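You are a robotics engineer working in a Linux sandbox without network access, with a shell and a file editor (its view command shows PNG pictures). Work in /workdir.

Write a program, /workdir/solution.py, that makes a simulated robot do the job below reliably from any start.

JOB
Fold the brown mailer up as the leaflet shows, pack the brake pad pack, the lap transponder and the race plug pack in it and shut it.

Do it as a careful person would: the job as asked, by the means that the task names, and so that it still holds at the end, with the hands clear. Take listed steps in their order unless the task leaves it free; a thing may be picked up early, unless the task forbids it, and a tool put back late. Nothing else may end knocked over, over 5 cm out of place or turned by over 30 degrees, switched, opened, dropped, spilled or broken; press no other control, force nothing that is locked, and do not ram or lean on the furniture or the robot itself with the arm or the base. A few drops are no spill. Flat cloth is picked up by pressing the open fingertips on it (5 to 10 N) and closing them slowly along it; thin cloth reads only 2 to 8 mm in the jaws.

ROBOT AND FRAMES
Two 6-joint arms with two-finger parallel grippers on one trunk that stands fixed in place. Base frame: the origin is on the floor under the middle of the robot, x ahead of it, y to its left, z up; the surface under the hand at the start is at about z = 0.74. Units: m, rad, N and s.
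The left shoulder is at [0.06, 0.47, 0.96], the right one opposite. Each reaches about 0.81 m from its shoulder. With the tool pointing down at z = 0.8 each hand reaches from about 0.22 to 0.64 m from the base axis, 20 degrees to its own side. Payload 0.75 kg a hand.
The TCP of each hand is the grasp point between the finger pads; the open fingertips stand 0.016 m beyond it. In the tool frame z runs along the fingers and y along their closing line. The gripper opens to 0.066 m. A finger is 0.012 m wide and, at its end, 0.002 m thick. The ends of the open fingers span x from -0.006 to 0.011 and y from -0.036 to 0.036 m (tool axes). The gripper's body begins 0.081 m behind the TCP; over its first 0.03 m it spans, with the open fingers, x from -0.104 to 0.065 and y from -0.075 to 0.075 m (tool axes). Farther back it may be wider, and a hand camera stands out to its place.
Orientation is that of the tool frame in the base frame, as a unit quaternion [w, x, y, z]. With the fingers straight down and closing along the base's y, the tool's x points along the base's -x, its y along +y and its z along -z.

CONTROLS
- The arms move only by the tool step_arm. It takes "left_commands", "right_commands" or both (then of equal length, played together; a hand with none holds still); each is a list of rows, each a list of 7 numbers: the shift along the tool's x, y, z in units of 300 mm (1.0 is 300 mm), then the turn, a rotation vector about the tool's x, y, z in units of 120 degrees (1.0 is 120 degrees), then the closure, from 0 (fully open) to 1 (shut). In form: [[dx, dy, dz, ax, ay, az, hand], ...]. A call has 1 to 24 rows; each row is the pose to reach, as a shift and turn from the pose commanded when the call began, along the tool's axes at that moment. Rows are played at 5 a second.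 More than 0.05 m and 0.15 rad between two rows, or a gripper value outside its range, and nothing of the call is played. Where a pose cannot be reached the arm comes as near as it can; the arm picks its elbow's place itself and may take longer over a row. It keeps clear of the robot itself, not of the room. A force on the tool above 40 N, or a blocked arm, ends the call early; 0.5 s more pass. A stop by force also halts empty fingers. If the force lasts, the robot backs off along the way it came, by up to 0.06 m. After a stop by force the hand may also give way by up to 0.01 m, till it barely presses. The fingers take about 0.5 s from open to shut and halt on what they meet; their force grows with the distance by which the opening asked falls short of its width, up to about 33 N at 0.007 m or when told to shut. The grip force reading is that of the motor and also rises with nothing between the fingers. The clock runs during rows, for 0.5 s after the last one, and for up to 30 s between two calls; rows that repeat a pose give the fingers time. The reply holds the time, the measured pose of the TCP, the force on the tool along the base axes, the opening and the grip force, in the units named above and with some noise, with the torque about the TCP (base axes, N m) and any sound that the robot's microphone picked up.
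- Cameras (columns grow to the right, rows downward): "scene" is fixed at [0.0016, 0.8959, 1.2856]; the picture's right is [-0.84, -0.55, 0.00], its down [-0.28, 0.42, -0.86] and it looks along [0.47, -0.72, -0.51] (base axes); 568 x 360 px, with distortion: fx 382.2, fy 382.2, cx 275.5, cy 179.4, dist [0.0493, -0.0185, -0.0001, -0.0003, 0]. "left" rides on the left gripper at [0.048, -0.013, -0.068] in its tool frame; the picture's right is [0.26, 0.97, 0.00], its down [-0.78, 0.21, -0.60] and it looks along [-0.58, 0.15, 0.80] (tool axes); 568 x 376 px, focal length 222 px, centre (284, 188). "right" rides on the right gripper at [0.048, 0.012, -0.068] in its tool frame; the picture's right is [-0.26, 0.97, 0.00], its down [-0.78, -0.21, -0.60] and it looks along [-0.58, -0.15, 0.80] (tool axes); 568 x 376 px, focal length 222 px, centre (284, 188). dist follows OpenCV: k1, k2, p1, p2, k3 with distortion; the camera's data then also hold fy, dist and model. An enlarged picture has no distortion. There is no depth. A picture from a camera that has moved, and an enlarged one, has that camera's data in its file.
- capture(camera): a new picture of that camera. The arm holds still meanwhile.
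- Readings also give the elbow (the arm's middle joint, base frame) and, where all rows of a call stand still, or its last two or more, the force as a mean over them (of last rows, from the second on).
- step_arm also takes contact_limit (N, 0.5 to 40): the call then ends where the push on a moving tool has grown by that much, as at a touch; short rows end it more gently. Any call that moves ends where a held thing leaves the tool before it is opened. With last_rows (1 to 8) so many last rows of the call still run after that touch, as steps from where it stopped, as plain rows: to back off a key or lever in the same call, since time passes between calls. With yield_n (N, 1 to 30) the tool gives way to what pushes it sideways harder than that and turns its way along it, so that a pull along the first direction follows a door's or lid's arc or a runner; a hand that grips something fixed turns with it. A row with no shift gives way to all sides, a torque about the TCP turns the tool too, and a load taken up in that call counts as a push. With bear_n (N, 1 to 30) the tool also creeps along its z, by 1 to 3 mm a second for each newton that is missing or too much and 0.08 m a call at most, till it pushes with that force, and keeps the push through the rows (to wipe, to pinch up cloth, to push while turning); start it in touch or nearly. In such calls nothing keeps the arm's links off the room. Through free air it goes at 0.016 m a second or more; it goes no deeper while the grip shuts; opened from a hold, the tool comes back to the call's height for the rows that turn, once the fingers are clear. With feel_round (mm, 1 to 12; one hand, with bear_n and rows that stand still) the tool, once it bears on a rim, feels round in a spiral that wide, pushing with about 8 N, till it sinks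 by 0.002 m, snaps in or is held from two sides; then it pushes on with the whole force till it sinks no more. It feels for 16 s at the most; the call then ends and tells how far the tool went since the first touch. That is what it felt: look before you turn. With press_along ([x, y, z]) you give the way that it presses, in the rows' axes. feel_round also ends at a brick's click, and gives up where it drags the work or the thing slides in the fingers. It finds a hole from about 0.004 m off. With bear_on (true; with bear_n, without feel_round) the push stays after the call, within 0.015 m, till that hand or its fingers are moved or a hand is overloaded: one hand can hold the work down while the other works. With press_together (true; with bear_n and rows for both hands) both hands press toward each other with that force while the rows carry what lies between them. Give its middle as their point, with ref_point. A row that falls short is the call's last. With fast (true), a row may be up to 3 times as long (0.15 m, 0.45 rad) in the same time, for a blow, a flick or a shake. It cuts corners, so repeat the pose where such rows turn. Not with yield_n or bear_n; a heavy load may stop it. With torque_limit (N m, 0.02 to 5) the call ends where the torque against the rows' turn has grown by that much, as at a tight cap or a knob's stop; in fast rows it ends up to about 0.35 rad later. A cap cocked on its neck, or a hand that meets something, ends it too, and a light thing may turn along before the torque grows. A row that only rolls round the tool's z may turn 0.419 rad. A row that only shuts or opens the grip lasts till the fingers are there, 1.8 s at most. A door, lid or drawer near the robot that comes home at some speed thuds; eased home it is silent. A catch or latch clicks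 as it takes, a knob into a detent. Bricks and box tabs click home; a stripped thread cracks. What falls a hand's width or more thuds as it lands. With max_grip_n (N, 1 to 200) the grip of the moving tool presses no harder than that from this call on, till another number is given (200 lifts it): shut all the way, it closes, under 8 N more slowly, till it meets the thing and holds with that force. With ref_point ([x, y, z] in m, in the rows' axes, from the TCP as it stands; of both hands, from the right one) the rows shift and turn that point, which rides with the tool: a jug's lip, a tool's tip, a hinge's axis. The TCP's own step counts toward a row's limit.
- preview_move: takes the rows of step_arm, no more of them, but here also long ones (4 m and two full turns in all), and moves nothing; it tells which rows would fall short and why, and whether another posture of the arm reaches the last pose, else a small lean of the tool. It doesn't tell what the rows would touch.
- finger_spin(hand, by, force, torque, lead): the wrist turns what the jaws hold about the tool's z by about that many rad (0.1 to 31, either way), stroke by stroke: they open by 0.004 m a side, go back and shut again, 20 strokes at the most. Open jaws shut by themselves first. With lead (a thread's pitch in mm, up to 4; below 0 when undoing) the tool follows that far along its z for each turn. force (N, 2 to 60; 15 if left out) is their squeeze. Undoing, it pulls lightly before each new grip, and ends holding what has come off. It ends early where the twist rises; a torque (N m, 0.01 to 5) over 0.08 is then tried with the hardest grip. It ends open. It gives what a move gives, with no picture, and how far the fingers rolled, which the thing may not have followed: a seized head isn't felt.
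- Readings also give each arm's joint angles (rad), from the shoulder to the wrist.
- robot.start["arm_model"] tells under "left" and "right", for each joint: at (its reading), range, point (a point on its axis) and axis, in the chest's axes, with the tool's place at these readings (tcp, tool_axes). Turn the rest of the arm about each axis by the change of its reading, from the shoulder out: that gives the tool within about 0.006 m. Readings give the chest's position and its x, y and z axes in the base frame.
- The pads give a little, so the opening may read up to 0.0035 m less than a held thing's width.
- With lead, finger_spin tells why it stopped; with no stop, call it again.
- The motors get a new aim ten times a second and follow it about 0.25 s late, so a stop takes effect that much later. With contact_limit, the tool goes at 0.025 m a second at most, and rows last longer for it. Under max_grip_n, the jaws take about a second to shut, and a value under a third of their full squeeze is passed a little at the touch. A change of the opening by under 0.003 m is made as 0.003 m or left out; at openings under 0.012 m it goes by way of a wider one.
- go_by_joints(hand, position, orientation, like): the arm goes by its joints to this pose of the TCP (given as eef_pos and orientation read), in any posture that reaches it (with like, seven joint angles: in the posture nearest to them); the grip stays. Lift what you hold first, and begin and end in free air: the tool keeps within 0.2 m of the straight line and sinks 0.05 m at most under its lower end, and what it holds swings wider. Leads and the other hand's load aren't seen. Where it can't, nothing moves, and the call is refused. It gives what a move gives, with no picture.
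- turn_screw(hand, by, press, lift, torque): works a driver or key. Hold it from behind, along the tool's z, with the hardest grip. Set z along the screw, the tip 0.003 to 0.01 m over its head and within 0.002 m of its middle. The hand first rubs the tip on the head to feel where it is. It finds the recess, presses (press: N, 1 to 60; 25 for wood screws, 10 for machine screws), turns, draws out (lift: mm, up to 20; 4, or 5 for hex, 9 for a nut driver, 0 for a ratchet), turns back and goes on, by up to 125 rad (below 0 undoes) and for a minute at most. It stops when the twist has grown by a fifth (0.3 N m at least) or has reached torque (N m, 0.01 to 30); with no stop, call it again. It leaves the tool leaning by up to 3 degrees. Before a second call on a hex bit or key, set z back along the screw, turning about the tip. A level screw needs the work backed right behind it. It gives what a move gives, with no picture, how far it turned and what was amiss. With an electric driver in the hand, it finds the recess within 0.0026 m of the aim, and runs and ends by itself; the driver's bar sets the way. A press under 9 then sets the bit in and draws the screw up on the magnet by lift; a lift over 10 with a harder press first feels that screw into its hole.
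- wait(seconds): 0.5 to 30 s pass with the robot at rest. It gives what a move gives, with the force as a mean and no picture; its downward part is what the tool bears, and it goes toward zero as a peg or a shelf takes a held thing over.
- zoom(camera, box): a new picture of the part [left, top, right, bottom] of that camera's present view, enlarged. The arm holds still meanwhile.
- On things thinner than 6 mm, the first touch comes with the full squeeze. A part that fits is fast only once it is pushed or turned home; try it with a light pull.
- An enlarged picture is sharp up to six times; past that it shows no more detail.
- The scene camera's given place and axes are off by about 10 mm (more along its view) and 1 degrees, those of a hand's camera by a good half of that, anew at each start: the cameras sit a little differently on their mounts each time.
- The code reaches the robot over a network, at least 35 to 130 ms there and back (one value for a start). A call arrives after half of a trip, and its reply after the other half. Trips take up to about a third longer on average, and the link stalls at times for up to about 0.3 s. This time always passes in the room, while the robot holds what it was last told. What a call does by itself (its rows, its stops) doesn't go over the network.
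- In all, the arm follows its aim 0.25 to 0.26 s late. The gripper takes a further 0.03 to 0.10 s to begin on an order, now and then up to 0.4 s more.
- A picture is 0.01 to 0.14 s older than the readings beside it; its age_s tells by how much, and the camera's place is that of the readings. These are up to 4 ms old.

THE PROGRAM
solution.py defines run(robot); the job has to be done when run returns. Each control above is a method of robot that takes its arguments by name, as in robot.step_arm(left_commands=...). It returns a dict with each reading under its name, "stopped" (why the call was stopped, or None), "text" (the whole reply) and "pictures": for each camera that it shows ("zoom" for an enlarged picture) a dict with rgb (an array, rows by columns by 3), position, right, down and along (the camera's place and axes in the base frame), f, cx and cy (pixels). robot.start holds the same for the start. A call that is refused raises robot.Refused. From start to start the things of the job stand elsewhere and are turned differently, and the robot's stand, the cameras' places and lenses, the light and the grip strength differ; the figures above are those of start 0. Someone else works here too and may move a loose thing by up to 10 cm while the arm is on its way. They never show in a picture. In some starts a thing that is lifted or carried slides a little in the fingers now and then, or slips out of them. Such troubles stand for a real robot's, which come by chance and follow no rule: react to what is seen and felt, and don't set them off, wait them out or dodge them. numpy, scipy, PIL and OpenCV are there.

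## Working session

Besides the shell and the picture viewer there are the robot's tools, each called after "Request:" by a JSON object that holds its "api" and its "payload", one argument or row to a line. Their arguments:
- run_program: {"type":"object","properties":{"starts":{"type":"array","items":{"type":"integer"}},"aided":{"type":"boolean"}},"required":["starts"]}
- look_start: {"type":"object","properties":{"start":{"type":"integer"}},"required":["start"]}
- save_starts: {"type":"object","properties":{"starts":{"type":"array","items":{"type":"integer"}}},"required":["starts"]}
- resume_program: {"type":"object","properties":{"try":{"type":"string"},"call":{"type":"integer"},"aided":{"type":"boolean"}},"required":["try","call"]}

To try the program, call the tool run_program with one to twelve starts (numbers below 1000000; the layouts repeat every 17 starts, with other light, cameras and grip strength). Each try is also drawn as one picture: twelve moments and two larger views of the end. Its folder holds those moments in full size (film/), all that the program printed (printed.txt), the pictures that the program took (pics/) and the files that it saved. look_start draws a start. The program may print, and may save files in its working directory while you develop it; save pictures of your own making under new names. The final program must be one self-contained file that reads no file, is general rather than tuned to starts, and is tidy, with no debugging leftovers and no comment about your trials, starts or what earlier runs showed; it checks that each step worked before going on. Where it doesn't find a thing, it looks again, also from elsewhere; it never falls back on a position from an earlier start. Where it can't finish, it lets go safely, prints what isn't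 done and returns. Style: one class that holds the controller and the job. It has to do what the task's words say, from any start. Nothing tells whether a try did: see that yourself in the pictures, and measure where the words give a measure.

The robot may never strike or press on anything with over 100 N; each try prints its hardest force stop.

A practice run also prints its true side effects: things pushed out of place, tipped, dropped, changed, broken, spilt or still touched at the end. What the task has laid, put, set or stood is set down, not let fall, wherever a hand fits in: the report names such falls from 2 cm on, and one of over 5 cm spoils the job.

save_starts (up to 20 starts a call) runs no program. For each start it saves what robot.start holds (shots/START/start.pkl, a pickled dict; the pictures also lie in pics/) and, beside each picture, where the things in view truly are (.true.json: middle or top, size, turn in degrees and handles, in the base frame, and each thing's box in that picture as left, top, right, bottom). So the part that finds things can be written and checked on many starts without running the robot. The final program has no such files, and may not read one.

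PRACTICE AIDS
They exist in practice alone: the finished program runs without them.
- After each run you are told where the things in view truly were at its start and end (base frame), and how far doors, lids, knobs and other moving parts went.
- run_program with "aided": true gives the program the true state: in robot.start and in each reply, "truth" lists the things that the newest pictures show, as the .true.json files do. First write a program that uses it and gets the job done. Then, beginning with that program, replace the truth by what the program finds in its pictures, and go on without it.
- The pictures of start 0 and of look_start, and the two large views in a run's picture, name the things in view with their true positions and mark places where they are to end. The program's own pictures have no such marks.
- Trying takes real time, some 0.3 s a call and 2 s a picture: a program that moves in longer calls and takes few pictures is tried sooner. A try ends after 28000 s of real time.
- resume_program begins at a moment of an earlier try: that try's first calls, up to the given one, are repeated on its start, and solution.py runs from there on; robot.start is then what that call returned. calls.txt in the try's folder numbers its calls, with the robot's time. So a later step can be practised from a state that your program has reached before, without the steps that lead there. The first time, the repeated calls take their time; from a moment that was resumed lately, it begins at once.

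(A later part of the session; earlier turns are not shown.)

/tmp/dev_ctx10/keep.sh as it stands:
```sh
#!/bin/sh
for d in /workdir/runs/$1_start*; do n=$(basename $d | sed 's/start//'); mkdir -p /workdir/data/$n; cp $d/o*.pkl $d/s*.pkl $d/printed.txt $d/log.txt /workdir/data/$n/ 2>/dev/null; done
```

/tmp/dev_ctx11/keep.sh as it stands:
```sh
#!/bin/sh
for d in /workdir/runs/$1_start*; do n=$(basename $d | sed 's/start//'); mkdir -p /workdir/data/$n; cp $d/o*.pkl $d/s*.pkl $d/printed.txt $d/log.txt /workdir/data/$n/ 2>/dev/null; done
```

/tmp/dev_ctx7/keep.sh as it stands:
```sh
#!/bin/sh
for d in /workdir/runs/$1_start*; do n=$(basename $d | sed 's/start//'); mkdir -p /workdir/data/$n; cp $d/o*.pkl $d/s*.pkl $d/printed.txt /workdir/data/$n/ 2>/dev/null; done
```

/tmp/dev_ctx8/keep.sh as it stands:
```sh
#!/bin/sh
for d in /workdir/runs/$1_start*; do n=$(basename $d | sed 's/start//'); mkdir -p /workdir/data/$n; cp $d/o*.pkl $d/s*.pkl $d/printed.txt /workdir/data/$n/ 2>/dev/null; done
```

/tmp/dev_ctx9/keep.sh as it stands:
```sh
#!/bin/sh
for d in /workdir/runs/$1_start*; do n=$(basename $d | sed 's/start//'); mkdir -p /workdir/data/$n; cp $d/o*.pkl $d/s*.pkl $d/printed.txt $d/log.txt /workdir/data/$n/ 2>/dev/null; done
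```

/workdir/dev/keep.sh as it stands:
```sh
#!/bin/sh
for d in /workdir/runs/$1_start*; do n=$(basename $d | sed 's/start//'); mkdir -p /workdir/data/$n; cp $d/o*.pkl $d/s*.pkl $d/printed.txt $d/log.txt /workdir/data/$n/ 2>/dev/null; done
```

```bash
cd /workdir && sh dev/keep.sh 072; ls data | tail -20; cat data/072_2043/log.txt | tail -150
```

```text
068_110
069_204
069_205
069_206
069_207
069_208
069_209
069_210
069_211
069_212
071_1019
072_1019
072_2042
072_2043
072_2044
072_2045
072_2046
072_2047
072_2048
survey
survey 0.90 21/0.23 75/0.14 37/0.13 75/0.14 59/0.16 94/0.12 174/0.13 137/0.12 198/0.11 206/0.14 320/0.12 51/0.13 45/0.12
   locate brake pad pack 0.94 [0.422 0.209 1.378] 
   locate lap transponder 0.87 [ 0.395 -0.421  0.426] 
   locate race plug pack 0.93 [ 0.52  -0.362  2.607] 
pick brake pad pack left 0.96 [-0.001 -0.001 -0.028]
   lifted #28 l [-313.8  129.4   22.7]/[-1.5 -2.5 -4.8] g49.3 F[ 1.  1. -7.]
aside brake pad pack [0.43 0.32 1.35]
   locate brake pad pack 0.94 [0.428 0.32  1.327] 
slid ['left', 'right'] 21 21 [ 0.0009 -0.0091  0.0346]
slid ['left', 'right'] 4 4 [ 0.0002 -0.0028  0.015 ]
survey 0.96 218/0.13 237/0.18 212/0.25 187/0.26 187/0.28 183/0.21 210/0.16 211/0.22 218/0.29 209/0.23 129/0.15 129/0.18 302/0.09 51/0.11 45/0.15
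place [ 0.0013 -0.0025  0.0141] {'brake': array([0.428, 0.32 , 1.327]), 'lap t': array([ 0.395, -0.421,  0.426]), 'race ': array([ 0.52 , -0.362,  2.607])}
[ready t=74 #72] l [-152.   -3.  137.]/[0. 0. 0.] r [148.  -6. 140.]/[0. 0. 0.]
[obs t=83 #77] q1.00 moved [-0.  0.  0.] back=-0 | l [ 5. 91.  5.]/[ 1.3 -1.4 -0.7] r [  9. -77.  62.]/[-0.5  0.7  1.8]
[raised t=98 #82] l [ 6. 91.  5.]/[ 1.8 -1.  -0.6] r [  1. -31. 109.]/[ 0.3 -0.  -1.5]
[obs t=101 #87] q0.98 moved [ 1. -0.  0.] back=15 | l [ 6. 91.  5.]/[ 2.  -1.1 -0.8] r [  1. -78.  46.]/[ 0.1 -0.5 -2. ]
[under t=108 #90] l [-28.  21.  26.]/[2.4 3.8 1.7] r [ 21. -71.  44.]/[-1.4  0.   0.9]
[obs t=110 #94] q0.92 moved [ 4. -4.  2.] front=37 | l [-29.  18.   5.]/[ 1.3  1.  -0.6] r [ 22. -64.  41.]/[0.  0.3 1.7]
[72 t=120 #96] l [-33.  15.   5.]/[ 1.4  0.9 -0.6] r [ 17. -43.  56.]/[-5.3 -4.2  0.6]
[obs t=125 #102] q0.87 moved [ 1. -1. -0.] front=37 back=11 | l [-28.  42.   5.]/[ 0.4  2.9 -0.6] r [ 21. -67.  33.]/[-1.2  0.1  2.4]
[front over t=141 #105] l [-30.  42.   5.]/[ 0.3  4.  -0.8] r [27. -4. 32.]/[1.9 3.8 2.2]
[obs t=148 #111] q0.99 moved [ 2.  0. -0.] front=87 back=10 LFE=-19 RFE=-19 | l [-30.  42.   5.]/[ 0.4  4.  -0.7]
[obs t=159 #118] q0.96 moved [ 1. -0.  0.] back=12 | l [-151.  142.  100.]/[-1.4  1.5 -0.4] r [ -5. -12.   4.]/[-0.5  1.3 -1. ]
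[72 t=175 #121] l [-109.   54.  126.]/[-1.3  0.2 -3.6] r [ -5. -12.   4.]/[-0.5  1.3 -1.1]
[obs t=186 #129] q0.94 moved [ 0.  0. -0.] back=33 | l [-169.  155.   77.]/[-0.9 -0.7 -5.4] r [185.  16.   5.]/[-3.3  0.5 -0.2]
[back over t=208 #133] l [ 3. -2. 37.]/[ 12.7 -12.5   6.9] r [186.  15.   5.]/[-3.2  0.7 -0.2]
[obs t=219 #141] q0.94 moved [-2. -0.  0.] front=85 back=86 lid=8 RBE=-2(-13) | 
[obs t=229 #147] q0.99 moved [-2.  1. -0.] LBE=-8(-13) RBE=-11 | 
slid ['left', 'right'] 5 5 [-0.0016  0.0011 -0.0017]
[obs t=234 #152] q0.99 moved [ 1. -0.  0.] LBE=-13 | l [-158.    2.    5.]/[ 0.   2.1 -0.2]
[right front ear over t=253 #156] l [-158.    2.    5.]/[ 0.1  2.2 -0.1] r [ 52. -38.  16.]/[-2.4 -3.5  0.9]
[obs t=260 #162] q0.99 moved [ 0. -0. -0.] front=79 RFE=95 | l [-158.    2.    5.]/[ 0.1  2.2 -0.1] r [197. -46. 164.]/[ 2.2 -0.8 -5.7]
[right back ear over t=282 #167] l [-158.    1.    5.]/[ 0.2  2.3 -0.1] r [54. 39. 16.]/[0.4 2.6 1.5]
[obs t=291 #173] q0.99 moved [ 0. -0.  0.] back=77 RBE=95 | l [-158.    1.    5.]/[ 0.3  2.4 -0.1] r [197. -46. 165.]/[ 2.4 -0.7 -5.1]
[obs t=302 #180] q1.00 moved [-0. -0.  0.] front=88 | l [-158.    1.    5.]/[ 0.3  2.4 -0.1]
[obs t=313 #187] q0.99 moved [ 0.  0. -0.] back=85 | l [-158.    2.    5.]/[ 0.4  2.6 -0.2]
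[obs t=322 #194] q0.99 moved [ 1. -1.  0.]  | r [158.   1.   5.]/[ 0.2  0.9 -0.3]
[left front ear over t=341 #198] l [-53. -37.  14.]/[ 2.2 -3.4 -0.2] r [157.  -1.   5.]/[-0.   1.1 -0.4]
[obs t=348 #204] q0.99 moved [-0.  0.  0.] front=82 LFE=95 | l [-196.  -46.  164.]/[-1.4 -0.9 -5.8] r [157.  -0.   5.]/[-0.   1.2 -0.5]
[left back ear over t=371 #209] l [-54.  40.  14.]/[-0.3  3.8 -0.5] r [157.  -1.   5.]/[-0.1  1.2 -0.4]
[obs t=379 #215] q0.98 moved [-0. -0.  0.] back=77 LBE=95 | l [-197.  -46.  164.]/[-1.7 -1.1 -5.9] r [157.  -1.   5.]/[-0.2  1.3 -0.4]
[obs t=390 #222] q0.98 moved [ 0.  0. -0.] front=89 | r [157.  -0.   5.]/[-0.2  1.4 -0.5]
[obs t=402 #229] q0.97 moved [ 0.  0. -0.] back=85 | r [157.  -1.   5.]/[-0.4  1.4 -0.5]
[obs t=414 #236] q0.94 moved [ 1. -0. -0.]  | l [-30.  -3.   3.]/[ 0.9  0.4 -1.6]
[raised t=431 #241] l [-30.  -3.   3.]/[ 2.2  0.8 -1.6] r [164.  -6.  50.]/[ 1.7  0.  -1.4]
[obs t=435 #247] q0.96 moved [ 1. -2.  0.] RI=11 | l [-30.  -3.   3.]/[ 2.1  0.8 -1.5] r [190.  -7.  43.]/[-0.1 -0.8 -1.7]
   end height 12.4
[under t=440 #248] l [-31.  -4.   3.]/[ 2.2  0.8 -1.5] r [178.  -8.  25.]/[-1.9 -2.   0.2]
[48 t=446 #250] l [-31.  -4.   3.]/[ 2.1  0.8 -1.5] r [121.  -6. 112.]/[-0.6  0.2  0.6]
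[obs t=449 #255] q0.93 moved [0. 0. 0.] RO=21 RI=14 | l [-31.  -4.   3.]/[ 2.1  0.9 -1.5] r [210.  -6.  42.]/[-1.4  0.4 -1.5]
[over t=463 #258] l [-31.  -4.   3.]/[ 2.3  0.9 -1.5] r [49. -7. 70.]/[-0.9 -1.2 -0.3]
[obs t=469 #264] q0.90 moved [-0. -0. -0.] RT=65(54) RI=25(37) | r [50. -7. 69.]/[-0.2 -1.2 -1.1]
[eased t=482 #267] r [75. -5. 26.]/[-0.2  0.8 -2.1]
   pinch #268 r [83.3 -6.2 28.5]/[-2.2 -0.2  0.5] g19.0 F[-11.   7.  -5.]
   freed #269 r [87.2 -6.4 26.1]/[ 1.7 -0.4 -1.9] g13.9 F[-5.  4.  3.]
   rocked #270 r [84.1 -6.8 27.1]/[-1.4 -0.8 -0.9] g12.2 F[10. -6.  6.]
   pinch #272 r [87.  -5.3 27.5]/[ 1.5  0.7 -0.5] g8.5 F[-9.  7. -1.]
   rocked #273 r [83.5 -8.9 27.1]/[-2.  -2.9 -0.9] g12.2 F[ 9. -5.  6.] heard
   sounds 1 ['click', 'click']
[obs t=501 #279] q0.95 moved [ 0.  3. -1.] RFE=96(90) RBE=96(90) RO=88 | 
[obs t=510 #284] q0.91 moved [ 0. -1.  0.]  | r [30. -2.  3.]/[-1.8  1.6 -1.6]
[raised t=530 #292] l [-157.  -14.   47.]/[ 3.8 -4.6 -4.8] r [29. -2.  3.]/[-1.9  1.4 -1.7]
[obs t=534 #298] q0.91 moved [-0.  0.  0.] LI=19(15) | l [-189.   -9.   44.]/[-0.1  0.5  0.1] r [29. -2.  3.]/[-1.8  1.3 -1.6]
   end height 22.6
[under t=538 #299] l [-177.   -7.   24.]/[ 2.6 -1.2 -0.9] r [29. -2.  3.]/[-1.8  1.4 -1.6]
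[48 t=544 #301] l [-120.   -5.  111.]/[ 2.   0.5 -0.1] r [29. -2.  3.]/[-1.8  1.3 -1.5]
[obs t=547 #306] q0.91 moved [0. 0. 0.] LO=20 LI=18(15) | l [-212.   -8.   43.]/[-0.7 -1.6 -0.3] r [29. -2.  3.]/[-1.8  1.3 -1.5]
[over t=561 #309] l [-50.  -5.  69.]/[ 0.2  0.6 -1.3] r [29. -2.  3.]/[-1.9  1.4 -1.6]
[obs t=568 #315] q0.78 moved [-1. -0. -0.] LT=66(59) LI=26(33) | l [-50.  -6.  68.]/[-0.2  0.2 -2.4]
[eased t=580 #318] l [-74.  -6.  25.]/[ 0.6 -0.1 -3. ]
   pinch #319 l [-82.6  -6.   26.9]/[ 2.9  0.  -1.1] g17.7 F[11.  7.  0.]
   freed #320 l [-88.2  -7.   24.4]/[-2.7 -1.  -3.6] g12.9 F[8. 5. 0.]
   rocked #321 l [-82.6  -8.   27.1]/[ 2.9 -2.  -0.9] g11.6 F[-10.  -7.   8.] heard
   sounds 0 ['click', 'click']
[obs t=592 #327] q0.94 moved [ 1. -3.  1.] LBE=99(90) LO=90 | 
pick brake pad pack left 0.95 [ 0.001 -0.     0.027]
   lifted #337 l [-321.7   50.    26.8]/[-0.6 -1.4 -0.7] g49.3 F[ 1.  2. -8.]
   in hand 0.80 [-0.     0.     1.595]
   down #343 l [-36.4   4.1  13.5]/[ 2.1  0.6 -2. ] g49.3 F[-11.  -6.   2.]
    packed brake [-37.   4.  11.] 269 t0;
   locate brake pad pack 0.81 [0.384 0.034 0.004] 
[obs t=627 #354] q0.93 moved [ 0. -0. -0.]  | 
pick lap transponder right 0.89 [ 0.002  0.001 -0.039]
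   lifted #363 r [416.4  11.7  27.4]/[-1.4 -1.7 -1.1] g42.2 F[-1. 10. -7.]
TROUBLE #364 time: 643.0 | stopped in row 1 (right hand): the held thing left the tool; the commanded pose is now the measured one
SLIPPED lap transponder 364 [416.  14.  44.]
   locate lap transponder 0.9 [ 0.396 -0.417  0.388] (0.058, 0.042, 0.018)
pick lap transponder right 0.89 [-0.     0.     0.004]
   lifted #379 r [413.8  11.1  26.8]/[-0.9 -1.6 -1.7] g41.5 F[-1.  8. -8.]
   in hand 0.82 [ 0.004 -0.001  1.62 ]
   down #387 r [41.2  3.9 18. ]/[-1.1  2.   2.6] g41.5 F[11. -6.  3.]
    packed brake [-37.   3.  11.] 270 t0; lap t [42.  5. 12.] 90 t0;
   locate lap transponder 0.71 [ 0.385 -0.044  0.035] (0.058, 0.042, 0.018)
[obs t=686 #398] q0.91 moved [-1. -0.  0.]  | 
pick race plug pack right 0.95 [0.002 0.    0.003]
   lifted #406 r [360.6 139.   30. ]/[-0.4 -1.  -2.5] g23.1 F[-0.  0. -7.]
   in hand 0.79 [0.002 0.    1.571]
   down #414 r [ 1.8  3.9 17.3]/[-2.2  0.8  3. ] g23.1 F[10. -6.  6.]
    packed brake [-43.   5.  11.] 269 t0; lap t [44.  7. 12.] 92 t0; race  [ 5.  4. 14.] 92 t0;
   locate race plug pack 0.78 [ 0.382 -0.006  0.004] 
[obs t=723 #425] q0.90 moved [ 0.  1. -0.]  | 
[obs t=754 #437] q0.86 moved [ 4. -0.  0.] lid=5 LW=49 RW=50 | 
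[wings over t=774 #441] l [-52.  49. 121.]/[-7.1  4.5 -2.1] r [ 49.  52. 124.]/[3.8 7.5 0.8]
[obs t=782 #447] q0.89 moved [ 2. -3.  1.] lid=4 LW=87(84) RW=91 | 
AGAIN squeeze_wings
[wings over t=801 #451] l [-52.  50. 121.]/[-7.4  7.4 -1.2] r [ 49.  48. 124.]/[3.4 6.1 1.5]
[obs t=809 #457] q0.44 moved [ -14. -146.  -25.] ERR[ 15.    8.4 -14. ] back=86(91) lid=14(10) LW=79(84) RW=83(98) | 
[obs t=809 #460] q0.20 moved [111.  17.  31.] ERR[140.2 171.4  42.4] front=117(90) back=95(91) lid=15(10) tuck=10(-0) LW=128(84) RW=117(98) | 
[obs t=809 #463] q0.91 moved [ -29. -153.  -11.] ERR[ 0.6  1.9 -0.1] front=90 back=92 lid=9 tuck=1 LW=90(84) RW=97 | 
[obs t=827 #468] q0.89 moved [-0. -2. -0.] lid=9 tuck=-1 LW=83 RW=100(98) | l [-88. -24.  59.]/[-1.3 -2.3 -5.5]
[105 t=843 #472] l [-90. -24.  58.]/[-1.5 -2.1 -5.7]
[obs t=848 #478] q0.83 moved [ 1. -0.  0.] lid=-1 tuck=55 | l [-90. -24.  58.]/[-1.5 -2.1 -5.8]
[lid 62 t=863 #482] l [-104.  -30.   28.]/[-15.1  -7.  -36.2] r [ 12. -17. 119.]/[ 0.4 -1.  -1.1]
[obs t=866 #487] q0.91 moved [-49.   6. -16.] lid=12 tuck=54 | l [-102.  -33.   26.]/[-13.9 -10.6 -37.9]
AGAIN bend_lid right
[obs t=876 #494] q0.91 moved [-1. -4.  1.] lid=11 | l [-196.  -45.  160.]/[ -1.1  -0.3 -10. ]
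[wings over t=896 #498] l [-48.  40. 122.]/[-3.4  4.7  2.6] r [ 49.  35. 117.]/[ 1.2  3.7 -1.6]
[obs t=904 #504] q0.93 moved [-2.  3.  1.] lid=10 LW=96(94) RW=100(98) | 
[obs t=915 #510] q0.90 moved [0. 0. 0.] lid=10 tuck=54 LW=93 | l [-85. -23.  63.]/[ 2.1 -1.2 -1.3]
[lid 62 t=928 #515] l [-84. -23.  63.]/[ 2.2 -1.1 -1.6] r [ 13. -23. 103.]/[ 0.9  1.3 -2.3]
[obs t=933 #520] q0.91 moved [-0. -1. -0.] lid=33 tuck=56 | l [-84. -23.  62.]/[ 2.2 -1.  -1.8]
[62 t=944 #523] l [-86. -23.  62.]/[ 1.3 -1.  -2.1] r [  4. -27.  96.]/[0.2 1.3 8.8]
TROUBLE #525 time: 952.5 | stops so far: 1, the hardest at 41 N | stopped in row 18 (right hand): the force on the tool passed its limit at 41 N (the readings are from after the stop); the commanded pose is now the measured one
Traceback (most recent call last):
  File "solution.py", line 2090, in work
    step()
    ~~~~^^
  File "solution.py", line 2026, in shut
    self.until(self.is_shut, self.tuck_in, "right")
    ~~~~~~~~~~^^^^^^^^^^^^^^^^^^^^^^^^^^^^^^^^^^^^^
  File "solution.py", line 1120, in until
    step(*arguments)
    ~~~~^^^^^^^^^^^^
  File "solution.py", line 2017, in tuck_in
    self.braced(hand, self.roof(hand, stops[5:]), 22)
    ~~~~~~~~~~~^^^^^^^^^^^^^^^^^^^^^^^^^^^^^^^^^^^^^^
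  File "solution.py", line 1218, in braced
    self.play(**{hand: rows, other: [(*self.goal[other], self.closure[other], push) for push in pushes]})
    ~~~~~~~~~^^^^^^^^^^^^^^^^^^^^^^^^^^^^^^^^^^^^^^^^^^^^^^^^^^^^^^^^^^^^^^^^^^^^^^^^^^^^^^^^^^^^^^^^^^^^
  File "solution.py", line 457, in play
    paths = self.after_halt({h: rows[origins[max(first + halt - 3, 0)]:] for h, rows in paths.items()})
  File "solution.py", line 508, in after_halt
    raise Stuck("the %s hand ran into something" % h)
<run_path>.Stuck: the right hand ran into something

Stopped: the right hand ran into something. Not done: shutting the lid.
```

```bash
cd /workdir && cat dev/p6_fold.py dev/p7_job.py
```

```text
    # ---------------------------------------------------------------- front and back walls

    def start_front(self, hand):
        """Lifts the blank's front edge, gets a finger under it and breaks the front crease over that finger."""
        other, front = OTHER[hand], self.towards(hand, 0, -1, 0)
        lifter, holder = self.tool(hand, 0, 7, 0), self.tool(other, 39, 0, 0)
        self.play(**{other: self.line(other, self.spot(other, 15, 92, 60), holder, 0.03),
                     hand: self.line(hand, self.spot(hand, 10, -78, 60), lifter, FULL_OPEN)})
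        self.base = "back"
        self.hold(other, (0, 92, CARD), holder, 0.03, "back")
        for angle, force in ((42, 11), (46, 13), (50, 14), (50, 15)):
            if self.angles["back"] > 11.5:
                break
            self.raise_edge(hand, "front", (0, -103.7), (0, 1), lifter, "back", angle, 15, force)
            self.observe("back")
        if self.angles["back"] < 7:
            raise Stuck("the front edge did not come up")
        axes, point = self.tool(hand, 0, 23, 0), (22, -104)
        under = self.against(hand, "front", point, axes, FULL_OPEN, front) - 0.002 * UP
        self.follow(hand, dict(tip=under + 0.012 * front + 0.008 * UP, axes=axes, speed=0.06), dict(tip=under, speed=0.03))
        self.lift_off(other, 45)
        bend = np.degrees(np.arcsin(min(self.local(under + self.toe(axes, FULL_OPEN, front))[2] / 48, 0.8)))
        holder = self.tool(other, 41, 0, 0)
        floor = self.spot(other, 34, 17, CARD) - self.toe(holder, 0.036)
        self.follow(other, dict(tip=floor + 0.045 * UP, axes=holder, gap=0.036), dict(tip=floor + 0.018 * UP, speed=0.07))
        self.say("under", cams=(hand,))
        self.base = "floor"
        self.angles["front"] = bend
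        first = (bend, (22, -101), (0, 23, 0), FULL_OPEN, 4)
        bent, push = self.against(hand, "front", first[1], axes, FULL_OPEN, front), self.facing(hand, "front", (0, 1, 4))
        ramp = np.linspace(0.1, 1, 10)
        self.play(**{hand: [(under + (bent - under) * s, axes, 0.0, push * s) for s in ramp],
                     other: [(floor + 0.018 * UP * max(1 - 1.5 * s, 0), holder, self.closure[other], -UP * 28 * s)
                             for s in ramp]})
        self.observe("front")
        high = (72, (22, -100), (18, 20, 0), FULL_OPEN, 3)
        self.braced(hand, self.sweep(hand, "front", "front", [first, high], front, 4), 28)
        self.wait(5)
        self.say("72", cams=(hand,))
        self.braced(hand, self.sweep(hand, "front", "front", [high, (32, (22, -101), (12, 21, 0), FULL_OPEN, 0)], front, 7))
        self.angles["front"] = 38
        self.lift_off(other, 15)

    def fold_front(self, hand):
        """Folds the front wall far enough over that it springs back to upright."""
        other, front = OTHER[hand], self.towards(hand, 0, -1, 0)
        if self.angles["front"] < 22:
            self.start_front(hand)
        self.hold(other, (33, 39, CARD), self.tool(other, 33, 0, 0), 0.025, "front", height=15)
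        point, now = (22, -100), self.angles["front"]
        if now > 22:
            stops = [(32, (22, -101), (12, 21, 0), FULL_OPEN, 0), (70, point, (16, 25, 2), 0.06, 4),
                     (100, point, (16, 31, 12), 0.04, 4.5), (125, point, (16, 35, 18), 0.028, 5),
                     (152, point, (16, 38, 23), 0.018, 5)]
            first = int(now > 60)
            rows = self.sweep(hand, "front", "front", [(now - 6, *stops[first][1:4], 0)] + stops[first + 1:4], front)
            if np.linalg.norm(rows[0][0] - self.goal[hand][0]) > 0.04:
                self.come(hand, rows[0], (0, -8, 60), (0, -8, 12))
            self.braced(hand, rows)
            self.braced(hand, self.sweep(hand, "front", "front", stops[3:], front, 2), 21)
            self.wait(6)
            self.say("front over", cams=(hand,))
            back = [(*stop[:4], stop[4] * share) for stop, share in zip(stops[:0:-1], (1, 0.7, 0.2, 0))]
            self.braced(hand, self.sweep(hand, "front", "front", back, front, 7), 21)
            self.angles.update({"front": 87, "left front ear": -12, "right front ear": -12})
        self.move(hand, self.goal[hand][0] + self.towards(hand, 0.02, 0, 0.05))
        self.park(hand)
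        self.observe("front", "back", "left front ear", "right front ear")
        self.lift_off(other, 80)
        self.park(other)

    def start_back(self, hand):
        """Raises the back wall part of the way, with a finger under a wing and the lid as a lever."""
        other, wing, point, finger = OTHER[hand], hand + " wing", (113, 180), self.towards(hand, 1, 1, 0)
        holder = self.tool(other, 28, 0, 0)
        self.play(**{hand: self.line(hand, self.spot(hand, 150, 140, 100), self.tool(hand, 30, 0, 45), FULL_OPEN),
                     other: self.line(other, self.spot(other, 20, -10, 90), holder, 0.02)})
        self.hold(other, (0, -13, CARD), holder, 0.02, "back")
        now = max(self.angles["back"] - 3, 2)
        stops = [(now, point, (43, 0, 90), FULL_OPEN, 0), (now + 9, point, (43, 0, 85), FULL_OPEN, 1),
                 (max(now + 10, 35), point, (46, 0, 60), FULL_OPEN, 1.5), (76, point, (52, 0, 15), FULL_OPEN, 1.5)]
        rows = self.sweep(hand, wing, "back", stops, finger, 3)
        rows = [(np.maximum(tip, [-1, -1, TABLE + 0.002 - self.toe(axes, FULL_OPEN)[2]]), axes, *rest)
                for tip, axes, *rest in rows]
        self.come(hand, rows[0], (32, 0, 35), (26, 0, 3), speed=0.04)
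        self.braced(hand, rows)
        self.wait(5)
        self.say("72", cams=(hand,))
        self.braced(hand, self.sweep(hand, wing, "back", [stops[-1], (25, point, (46, 0, 60), FULL_OPEN, 0)], finger))
        self.angles["back"] = 33
        self.move(hand, self.goal[hand][0] + self.towards(hand, 0.075, 0, 0.015))
        self.lift_off(other, 75)

    def fold_back(self, hand):
        """Folds the back wall far enough over that it springs back to upright."""
        other, high, above, angle = OTHER[hand], (55, 0, 0), (22, 0, 0), 151
        if self.angles["back"] < 22:
            self.start_back(hand)
        holder = self.tool(other, 32, 0, 0)
        self.move(other, self.spot(other, 190, 15, 65), holder, 0.06)
        self.hold(other, (193, 15, CARD), holder, 0.06, "back")
        now = self.angles["back"]
        if now > 22:
            for slant in (8, 14, 20, 26):
                point = 58, 232 + slant / 4
                lever = [(now - 4, point, (53, slant, 0), 0, 0), (now + 8, point, (53, slant - 2, 0), 0, 0.7),
                         (max(now + 10, 76), (58, 232), high, 0, 1), (120, (50, 230), (45, -10, 0), 0, 1),
                         (140, (30, 224), above, 0, 1)]
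                rows = self.sweep(hand, "tuck", "back", lever, step=4)
                if self.joints_for(hand, rows[0][0] + [0.003, 0, 0], rows[0][1], ELBOW_UP) is not None:
                    break
            slide = [(140, (30, 210), above, 0, 1), (angle - 6, (20, 150), above, 0, 2.5), (angle - 1, (10, 120), above, 0, 4)]
            press = [(angle - 1, (10, 112), above, 0, 4), (angle, (10, 106), above, 0, 7)]
            self.come(hand, rows[0], (85, 0, 25), (30, 0, 5))
            self.braced(hand, rows + self.sweep(hand, "lid", "back", slide) + self.sweep(hand, "back", "back", press))
            self.wait(6)
            self.say("back over", cams=(hand, other))
            self.braced(hand, self.sweep(hand, "lid", "back", slide[::-1]) + self.sweep(hand, "tuck", "back", lever[:1:-1]))
            self.angles.update(back=87, lid=5)
            self.move(hand, self.goal[hand][0] + self.towards(hand, 0.1, 0, 0.01))
        self.lift_off(other, 60)
        self.park(*HANDS)
        self.observe("back", "lid", "front")

    # ---------------------------------------------------------------- ears and side walls

    def fold_ear(self, hand, wall, angle):
        """Pushes an ear in, low down, where the push does not lean its wall."""
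        name, (sign, heights, slants) = "%s %s ear" % (hand, wall), EAR_PUSH[wall]
        points, now = [(121, sign * (54 + height)) for height in heights], self.angles[name]
        stops = [(now - 13, points[0], slants[0], 0, 0), (now + 8, points[0], slants[0], 0, 1.5),
                 (90, points[1], slants[1], 0, 1.7), (angle, points[2], slants[2], 0, 2)]
        if wall == "back":
            self.hop(hand, ASIDE, slants[0])
        rows = self.sweep(hand, name, name, stops, step=6)
        self.come(hand, rows[0], (70, 0, 65), (30, 0, 15))
        self.braced(hand, rows)
        self.wait(6)
        self.say(name + " over", cams=(hand,))
        self.braced(hand, self.sweep(hand, name, name, [stops[-1], (76, points[1], slants[1], 0, 0)], step=8))
        self.angles[name] = 92
        self.follow(hand, dict(tip=self.goal[hand][0] + self.towards(hand, 0.06, 0, 0.04)),
                    dict(tip=self.spot(hand, *ASIDE), gap=FULL_OPEN))
        self.hop(hand, *PARK)
        self.observe(name, wall)

    def right_wall(self, hand, wall):
        """Pushes the front or back wall upright again."""
        now = self.angles[wall]
        if wall == "front":
            rows = self.sweep(hand, wall, wall, [(now - 16, (55, -97), (25, 5, 0), 0, 0), (92, (55, -97), (25, 5, 0), 0, 1)])
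            self.come(hand, rows[0], (30, 0, 50))
        else:
            stops = [(now - 9, (112, 176), (55, 0, 0), 0, 0), (88.5 - 0.55 * self.angles["lid"], (112, 176), (55, 0, 0), 0, 0.3)]
            rows = self.sweep(hand, hand + " wing", wall, stops, step=2)
            self.come(hand, rows[0], (70, -40, 20), (45, 0, 10))
        self.braced(hand, rows + rows[-1:] + rows[::-2])
        self.angles[wall] = 86
        self.move(hand, self.goal[hand][0] + self.towards(hand, 0.06, 0, 0.06 if wall == "front" else 0.01))
        self.park(hand)
        self.observe(wall)

    def fold_ears(self, hand):
        other = OTHER[hand]
        holder = self.tool(other, 32, 0, 0)
        self.move(other, self.spot(other, 175, 0, 70), holder, 0.06)
        self.hold(other, (162, 0, CARD), holder, 0.06)
        for wall, angle in (("front", 156), ("back", 158)):
            self.until(lambda: self.angles["%s %s ear" % (hand, wall)] > 82, self.fold_ear, hand, wall, angle)
        for wall in ("front", "back"):
            self.until(lambda: self.angles[wall] > 82.5, self.right_wall, hand, wall)
        self.lift_off(other, 60)
        self.park(other)

    def start_side(self, hand):
        """Lifts the edge of a side flap, wedges a finger under it and breaks its first crease."""
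        creases, out = [hand + name for name in (" outer", " top", " inner")], self.towards(hand, 1, 0, 0)
        inner = creases[2]
        for angle, force in ((47, 13), (50, 15), (52, 16), (55, 16)):
            self.raise_edge(hand, inner, (210.5, -8), (-1, 0), self.tool(hand, 15, 0, 90), inner, angle, 12, force)
            self.angles[inner] = 8
            self.move(hand, self.goal[hand][0] + 0.02 * UP)
            self.observe(inner)
            print("   end height %.1f" % self.local(self.on(hand, inner, (210.5, 0, 0)))[2])
            if self.local(self.on(hand, inner, (210.5, 0, 0)))[2] > 3:
                break
        slant = (45, 0, 90)
        axes = self.tool(hand, *slant)
        toe = self.toe(axes, FULL_OPEN, out)
        self.follow(hand, dict(tip=self.spot(hand, 222, -6, 25) - toe, axes=axes),
                    dict(tip=self.spot(hand, 220, -6, 6) - toe, speed=0.06),
                    dict(tip=self.spot(hand, 219, -6, 2) - toe, speed=0.025),
                    dict(tip=self.spot(hand, 203, -6, 2) - toe, speed=0.03, push=-2 * out))
        self.say("under", cams=(hand,))
        stops = [((1, 1, 7), (201, -6), slant, FULL_OPEN, 1), ((10, 6, 15), (197, -6), slant, FULL_OPEN, 1.4),
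                 ((48, 6, 18), (194, -6), slant, FULL_OPEN, 1.4)]
        self.braced(hand, self.sweep(hand, inner, creases, stops, out))
        self.wait(2)
        self.say("48", cams=(hand,))
        self.braced(hand, self.sweep(hand, inner, creases, [stops[-1], ((12, 0, 5), (196, -6), slant, FULL_OPEN, 0)], out, 8))
        self.angles.update(zip(creases, (20, 2, 8)))
        self.move(hand, self.goal[hand][0] + 0.04 * out)
        self.observe(creases[0], inner)

    def roll_side(self, hand):
        """Rolls a side wall over the ears, pinches it together and pushes its tabs into their slots."""
        other, out = OTHER[hand], self.towards(hand, 1, 0, 0)
        creases = [hand + name for name in (" outer", " top", " inner")]
        inner, now, above = creases[2], np.array([self.angles[name] for name in creases]), (-6, 12, -90)
        over = ((90, 62, 23), (187, -6), (38, 11, -31), 0, 3.5)
        stops = [(now - [8, 0, 0], (197, -6), (43, 0, 0), 0, 0), ((45, 6, 18), (192, -6), (48, 0, 0), 0, 1.4),
                 ((90, 8, 20), (190, -6), (38, 8, -22), 0, 1.6), over]
        rows = self.sweep(hand, inner, creases, stops)
        self.come(hand, rows[0], (35, 0, 12))
        self.braced(hand, rows)
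        self.say("over", cams=(hand,))
        self.lift_off(other, 10)
        self.follow(other, dict(tip=self.spot(other, 50, -12, 72), axes=self.tool(other, 32, 12, -70)),
                    dict(tip=self.spot(other, 120, -30, 100)))
        self.park(other)
        self.observe()
        stops = [((90, 65, 23), (192, -6), above, 0, 3.5), ((90, 65, 23), (192, -6), above, FULL_OPEN, 3.5),
                 ((90, 88, 25), (192, -6), above, 0.062, 3.5), ((90, 90, 45), (192, -6), above, 0.042, 3.5),
                 ((90, 90, 62), (198, -6), (-3, 12, -90), 0.032, 2)]
        rows = self.sweep(hand, inner, creases, [over, stops[0]]) + self.sweep(hand, inner, creases, stops[:2], -out)
        self.play(**{hand: rows})
        self.play(**{hand: [(*row[:3], row[3] * UP) for row in self.sweep(hand, inner, creases, stops[1:], -out)]})
        self.move(hand, self.spot(hand, 75, -6, 28), self.tool(hand, 0, 12, -90), speed=0.02)
        self.say("eased", cams=(other,))

    def lock_side(self, hand):
        """Pinches a rolled side wall together and rocks the hand, so that the inner finger drives the tabs into their slots."""
        for attempt in range(5):
            upright, rocked = self.tool(hand, 2 + min(attempt, 2) * 2, 12, -90), self.tool(hand, -13 - attempt, 12, -90)
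            self.follow(hand, *(dict(tip=self.spot(hand, 89.5 - max(gap, 8) / 2, -6, 28), axes=upright, gap=gap / 1000)
                                for gap in (26, 20, 14, 0, 0, 0, 0)[2 * (attempt > 0):]), squeeze=200)
            self.where("pinch", hand)
            if self.reading[hand + "_gripper_width"] > 0.0105:
                self.follow(hand, *(dict(axes=self.tool(hand, tilt, 12, -90), push=-8 * UP) for tilt in (5, 8, 11, 11)))
                self.where("freed", hand)
            swing = turn_vector(upright.T @ rocked)
            self.follow(hand, *(dict(axes=upright @ turn(swing * s), push=-(7 + 2 * attempt) * UP)
                                for s in (0, 0.2, 0.4, 0.6, 0.8, 1, 1, 1)))
            self.where("rocked", hand)
            if self.sounds.count("click") >= 2:
                break
            self.follow(hand, dict(axes=self.tool(hand, -8, 12, -90), gap=0.013), dict(), dict())
        print("   sounds", attempt, self.sounds)
        upright_wall = {hand + " outer": 89.6, hand + " top": 80, hand + " inner": 99.5}
        self.angles.update(upright_wall)
        self.follow(hand, dict(axes=self.tool(hand, -6, 12, -90)), dict(gap=0.03), dict(), dict())
        self.move(hand, self.goal[hand][0] - 0.08 * self.goal[hand][1][:, 2])
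        self.park(hand)
        self.observe(hand + " outer")
        if self.angles[hand + " outer"] > 85 and self.sounds.count("click") >= 2:
            ears = [hand + " front ear", hand + " back ear"]
            self.angles.update(upright_wall, **dict.fromkeys(ears, 90))
            self.locked.update(upright_wall, ears)

    def fold_side(self, hand):
        other = OTHER[hand]
        holder = self.tool(other, 10, 18, -86)
        self.follow(other, dict(tip=self.spot(other, 60, -35, 110), axes=holder, gap=0), dict(tip=self.spot(other, 42, -24, 60)))
        self.hold(other, (33, -8, CARD), holder, 0.0)
        self.until(lambda: self.angles[hand + " outer"] > 12, self.start_side, hand)
        self.sounds = []
        self.roll_side(hand)
        self.lock_side(hand)
        if hand + " inner" not in self.locked:
            raise Stuck("the %s side wall did not lock" % hand)

    def centre_box(self, hand):
        self.until(lambda: self.lies_at(BOX_PLACE, (0.013, 0.022, 0.09)), self.drag_box, hand)

    def drag_box(self, hand):
        """Takes the open box by a finished side wall and draws it back to the middle between the arms."""
        def on_wall(lift, **more):
            axes = self.tool(hand, 0, 12, -90)
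            return dict(tip=self.spot(hand, 85, -6, 38) - lift * axes[:, 2], axes=axes, **more)

        self.follow(hand, on_wall(0.07, gap=0.034), on_wall(0, speed=0.07), *[dict(gap=0)] * 4)
        self.place = BOX_PLACE.copy()
        self.follow(hand, *[on_wall(0, speed=0.03)] * 4, *[dict(gap=0.034)] * 3, on_wall(0.07))
        self.park(hand)
        self.observe()

    # ---------------------------------------------------------------- the lid

    def start_wings(self):
        """Breaks each wing's crease with a pinch, while the other hand holds the box by the other wing."""
        grips = {hand: (hand + " wing", (92, 172), 27) for hand in HANDS}
        self.play(**{hand: self.line(hand, self.spot(hand, 160, 20, 180), self.tool(hand, 27, 4, 0)) for hand in HANDS})
        self.take(grips)
        self.bend(grips, dict(zip(WINGS, (0, 100))))
        self.wait(4)
        self.bend(grips, dict(zip(WINGS, (25, 42))))
        self.bend(grips, dict(zip(WINGS, (100, 42))))
        self.wait(4)
        self.bend(grips, dict.fromkeys(WINGS, 48))
        self.leave(*HANDS)
        self.observe(*WINGS, "lid")

    def squeeze_wings(self):
        """Squeezes both wings far over towards the lid at once, so that the pushes on the box cancel."""
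        front, over, back = self.towards("right", 0, -1, 0), {}, {}
        for hand, wing in zip(HANDS, WINGS):
            last = 160 + (np.clip(90 - self.angles[wing], -6, 7) if self.angles[wing] > 70 else 0)
            stops = [(angle, (112.3, 176), (58, 4, 0), 0.0055 + 0.035 * np.sin(np.radians(max(angle, 55))), force)
                     for angle, force in ((32, 0), (50, 1), (65, 2), (90, 3), (115, 3), (135, 3), (last, 2))]
            over[hand] = self.sweep(hand, wing, wing, stops, front)
            back[hand] = self.sweep(hand, wing, wing, [(*stop[:4], 0) for stop in stops[:1:-1]], front, 8)
        self.play(**{hand: self.route(hand, [dict(tip=tip - 0.05 * axes[:, 2] + 0.025 * UP, axes=axes, gap=0.035),
                                             dict(tip=tip - 0.03 * axes[:, 2]), dict(tip=tip, speed=0.07)])
                     for hand, ((tip, axes, *_), *_) in over.items()})
        self.play(**over)
        self.wait(6)
        self.say("wings over")
        self.play(**back)
        self.angles.update(dict.fromkeys(WINGS, 90))
        self.leave(*HANDS)
        self.park(*HANDS)
        self.observe(*WINGS, "lid")

    def fold_wings(self):
        """Folds the wings at least square; one that stands out would catch on top of its side wall."""
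        self.centre_box("right")
        self.until(lambda: min(map(self.angles.get, WINGS)) > 36, self.start_wings)
        self.until(lambda: min(map(self.angles.get, WINGS)) > 88.5, self.squeeze_wings)

    def roof(self, hand, stops):
        """Rows with one fingertip on the lid and one on the tuck.

        A stop is the two angles, the first finger's distance off the lid, the second one's from the tuck's
        crease, and the forces on lid and tuck.
        """
        rows = []
        for first, last in zip(stops[:1] + stops, stops):
            count = int(np.abs(np.subtract(first, last)) @ [1 / 2.5, 1 / 6, 0.3, 0, 0, 0]) + 2
            for lid, tuck, off, reach, on_lid, on_tuck in np.linspace(first, last, count)[1:]:
                self.angles.update(lid=lid, tuck=tuck)
                a, b = self.on(hand, "lid", (8, 190, -off)), self.on(hand, "tuck", (8, 217.3 + reach, 0))
                span = self.local(a) - self.local(b)
                axes = self.tool(hand, 22, np.degrees(np.arctan2(span[2], span[1])), 0)
                rows.append(((a + b) / 2 - 0.005 * axes[:, 0], axes, max(1 - np.linalg.norm(a - b) / FULL_OPEN, 0),
                             self.facing(hand, "tuck", (0, 0, on_tuck)) + self.facing(hand, "lid", (0, 0, on_lid))))
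                self.trace(rows[-1])
        return rows

    def hold_box(self, hand):
        """Sees to it that a hand presses on top of its side wall. If it was shoved off, a wing may have caught."""
        if self.pins(hand):
            return
        if self.push[hand] is not None:
            self.free_box(hand)
            if self.angles["lid"] < 18:
                self.squeeze_wings()
            self.move(OTHER[hand], self.spot(OTHER[hand], 50, -25, 215))
        self.hop(hand, (200, -10, 130), (25, -5, 180))
        self.hold(hand, (90.8, -22, 61), self.tool(hand, 38, 0, 180), 0.044, "lid", "tuck", force=22)

    def free_box(self, hand):
        self.lift_off(hand, 30)
        self.park(OTHER[hand])
        self.move(hand, self.spot(hand, 200, -10, 130))
        self.hop(hand, *PARK)
        self.observe("lid")

    def fold_tuck(self, hand):
        """Breaks the tuck flap's crease with a pinch."""
        self.hold_box(OTHER[hand])
        grips = {hand: ("tuck", (30, 231), 18)}
        self.move(hand, self.spot(hand, 120, 10, 245))
        self.take(grips)
        self.bend(grips, dict(tuck=105, lid=-16))
        self.wait(4)
        self.say("105")
        self.bend(grips, dict(tuck=55, lid=5))
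        self.leave(hand)
        self.move(hand, self.spot(hand, 50, -25, 215), gap=FULL_OPEN)
        self.observe("lid", "tuck")

    def bend_lid(self, hand):
        """Breaks the lid's crease from behind, which leads the wings in between the side walls."""
        self.hold_box(OTHER[hand])
        now = self.angles["lid"]
        *stops, eased = [(angle, (12, 203), (32, -6, 0), 0, force)
                         for angle, force in ((now - 6, 0), (now + 8, 2), (36, 2.5), (49, 2.8), (62, 3), (24, 0))]
        self.come(hand, self.sweep(hand, "lid", "lid", stops[:1])[0], (0, 0, 65))
        for leg in (stops[:3], stops[2:4], stops[3:]):
            self.braced(hand, self.sweep(hand, "lid", "lid", leg, step=3), 22)
            if not self.pins(OTHER[hand]):
                break
        self.wait(2)
        self.say("lid 62", cams=HANDS)
        self.braced(hand, self.sweep(hand, "lid", "lid", [leg[-1], eased]), 22)
        self.angles["lid"] = 32
        self.above_lid(hand)

    def above_lid(self, hand):
        self.follow(hand, dict(), dict(tip=np.r_[self.goal[hand][0][:2], TABLE + 0.185]),
                    dict(tip=self.spot(hand, 30, -15, 190), axes=self.tool(hand, 22, -14, 0), gap=FULL_OPEN))
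        self.observe("lid", "tuck")

    def tuck_in(self, hand):
        """Steers the tuck flap in behind the front wall with one finger while the other presses the lid down."""
        self.hold_box(OTHER[hand])
        lid, tuck = self.angles["lid"], self.angles["tuck"]
        stops = [(lid, min(tuck, 75) - 10, 6, 39, 0, 0), (38, 70, 5, 39, 0, 1.5), (41, 90, 5, 39, 0, 2), (44, 116, 4, 39, 0, 3),
                 (50, 114, 0, 39, 0.5, 2.8), (62, 110, 0, 39, 2, 2.3), (70, 102, 0, 30, 4, 1.5), (78, 90, 0, 19, 4, 0),
                 (80, 20, 0, 22, 4, 0), (91, -15, 0, 22, 6, 0)]
        self.come(hand, self.roof(hand, stops[:1])[0], (0, 5, 35))
        self.angles["back"] = 89
        self.braced(hand, self.roof(hand, stops[:6]), 22)
        self.say("62", cams=HANDS)
        self.braced(hand, self.roof(hand, stops[5:]), 22)
        self.wait(4)
        self.where("pressed", hand)
        self.angles.update(lid=90, tuck=90)
        self.above_lid(hand)

    def shut(self):
        self.until(lambda: self.angles["tuck"] > 45, self.fold_tuck, "right")
        self.until(lambda: self.angles["lid"] > 22, self.bend_lid, "right")
        self.until(self.is_shut, self.tuck_in, "right")
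        self.free_box("left")
        if not self.is_shut():
            raise Stuck("the lid has come open again")

    def is_shut(self):
        """Under a lid that lies this low, a tuck that is bent this far can only be inside the front wall."""
        return self.angles["back"] + self.angles["lid"] > 175 and self.angles["tuck"] > 55

    # ---------------------------------------------------------------- the job

    def lay_out(self):
        """Slides the blank to where both hands can work on it, clears that place and calibrates closely there."""
        self.begin()
        bench, within = self.choose_bench(), np.array([0.003, 0.008, 0.035])
        for _ in range(3):
            self.slide_to(bench, within)
            self.make_room([self.place])
            self.notice_moves(self.survey(CLOSE_LOOKS))
            self.set_gauge(); print("place", self.place - BENCH, {k[:5]: v.round(3) for k, v in self.things.items()}); self.say("ready")
            if self.lies_at(bench, 2.5 * within) and not self.make_room([self.place]):
                return
        raise Stuck("the blank did not stay in its place")

    def fold_walls(self):
        hand = "right" if placed(self.place, [0, 0.2])[1] > -0.015 else "left"
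        self.until(lambda: self.angles["front"] > 78, self.fold_front, hand)
        self.until(lambda: self.angles["back"] > 76, self.fold_back, OTHER[hand])
        self.slide_to(BENCH + [0.002, 0, 0], (0.0065, 0.015, 0.05))

    def fold_all_ears(self):
        for hand in HANDS[::-1]:
            self.fold_ears(hand)

    def fold_sides(self):
        for hand in HANDS[::-1]:
            self.fold_side(hand)
            self.centre_box(hand)

    def let_go(self):
        """Eases each arm, puts back what it carries, opens its fingers and draws it back."""
        for hand in HANDS:
            with suppress(Stuck, Slipped, self.robot.Refused):
                self.jump(hand, *self.tip(hand))
                if self.carried and self.carried[0] == hand:
                    tip, axes, q = self.taken_from
                    self.move(hand, np.r_[self.goal[hand][0][:2], TABLE + 0.105])
                    self.jump(hand, tip + 0.1 * UP, axes, q)
                    self.move(hand, tip, speed=0.05)
            closure = max(1 - (self.reading[hand + "_gripper_width"] + 0.015) / FULL_OPEN, 0.0)
            away = self.tip(hand)[1][2] - UP
            rows = [[*map(float, away * s), 0, 0, 0, closure] for s in np.clip(np.arange(-3, 7) * 0.03, 0, 1)]
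            with suppress(self.robot.Refused):
                self.robot.step_arm(**{hand + "_commands": rows})

    def work(self):
        """Does the steps in their order; where one cannot be finished, lets go and tells what is left."""
        steps = [("laying the blank out", self.lay_out), ("the front and back walls", self.fold_walls),
                 ("the ears", self.fold_all_ears), ("the side walls", self.fold_sides),
                 *(("packing the " + name, partial(self.pack, name)) for name in THINGS),
                 ("the lid's wings", self.fold_wings), ("shutting the lid", self.shut)]
        for number, (_, step) in list(enumerate(steps))[self.__dict__.get("first", 0):]:
            try:
                self.first = number
                step()
            except (Stuck, self.robot.Refused) as reason:
                import traceback; print(traceback.format_exc())
                self.let_go()
                print("Stopped: %s. Not done: %s." % (reason, "; ".join(name for name, _ in steps[number:])))
                return
        print("The mailer is folded, packed and shut.")
```

```bash
cd /workdir && ls runs/072_start2043 | head -30; ls runs/072_start2043/film; sed -n '436,500p' runs/072_start2043/calls.txt | cut -c1-220; ls runs/072_start2043/pics | tail -50
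```

```text
calls.txt
film
film.png
log.txt
o019.pkl
o020.pkl
o025.pkl
o034.pkl
o071.pkl
o077.pkl
o087.pkl
o094.pkl
o102.pkl
o111.pkl
o118.pkl
o129.pkl
o141.pkl
o147.pkl
o152.pkl
o162.pkl
o173.pkl
o180.pkl
o187.pkl
o194.pkl
o204.pkl
o215.pkl
o222.pkl
o229.pkl
o236.pkl
o247.pkl
00_0s.png
01_32s.png
02_65s.png
03_100s.png
04_152s.png
05_219s.png
06_344s.png
07_480s.png
08_592s.png
09_694s.png
10_860s.png
11_960s.png
436 754.5 s capture
437 754.5 s zoom
438 760.7 s step_arm
439 764.1 s step_arm
440 768.0 s step_arm
441 774.5 s wait
442 778.3 s step_arm
443 779.9 s step_arm
444 781.9 s step_arm
445 781.9 s capture
446 782.0 s capture
447 782.0 s zoom
448 787.8 s step_arm
449 791.1 s step_arm
450 794.6 s step_arm
451 801.1 s wait
452 805.5 s step_arm
453 807.5 s step_arm
454 809.4 s step_arm
455 809.4 s capture
456 809.5 s capture
457 809.6 s zoom
458 812.5 s capture
459 812.5 s capture
460 812.6 s zoom
461 816.5 s capture
462 816.6 s capture
463 816.7 s zoom
464 823.5 s go_by_joints
465 826.7 s step_arm
466 826.8 s capture
467 826.8 s capture
468 826.9 s zoom
469 830.2 s step_arm
470 833.6 s step_arm
471 838.6 s step_arm
472 843.2 s wait
473 846.0 s step_arm
474 847.5 s step_arm
475 848.3 s step_arm
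476 848.4 s capture
477 848.4 s capture
478 848.5 s zoom
479 854.7 s step_arm
480 858.6 s step_arm
481 860.4 s step_arm
482 862.9 s wait
483 864.7 s step_arm
484 866.5 s step_arm
485 866.5 s capture
486 866.6 s capture
487 866.6 s zoom
488 870.0 s step_arm
489 872.1 s step_arm
490 873.7 s step_arm
491 876.5 s go_by_joints
492 876.5 s capture
493 876.6 s capture
494 876.7 s zoom
495 881.6 s step_arm
496 885.7 s step_arm
497 889.6 s step_arm
498 896.1 s wait
499 900.0 s step_arm
500 901.7 s step_arm
510_zoom.json
510_zoom.png
511_left.json
511_left.png
513_right.json
513_right.png
514_zoom.json
514_zoom.png
517_left.json
517_left.png
518_right.json
518_right.png
519_zoom.json
519_zoom.png
527_left.json
527_left.png
528_right.json
528_right.png
529_zoom.json
529_zoom.png
537_left.json
537_left.png
538_right.json
538_right.png
539_zoom.json
539_zoom.png
544_left.json
544_left.png
545_right.json
545_right.png
546_zoom.json
546_zoom.png
554_left.json
554_left.png
555_right.json
555_right.png
556_zoom.json
556_zoom.png
561_left.json
561_left.png
562_right.json
562_right.png
563_zoom.json
563_zoom.png
571_left.json
571_left.png
572_right.json
572_right.png
573_zoom.json
573_zoom.png
```

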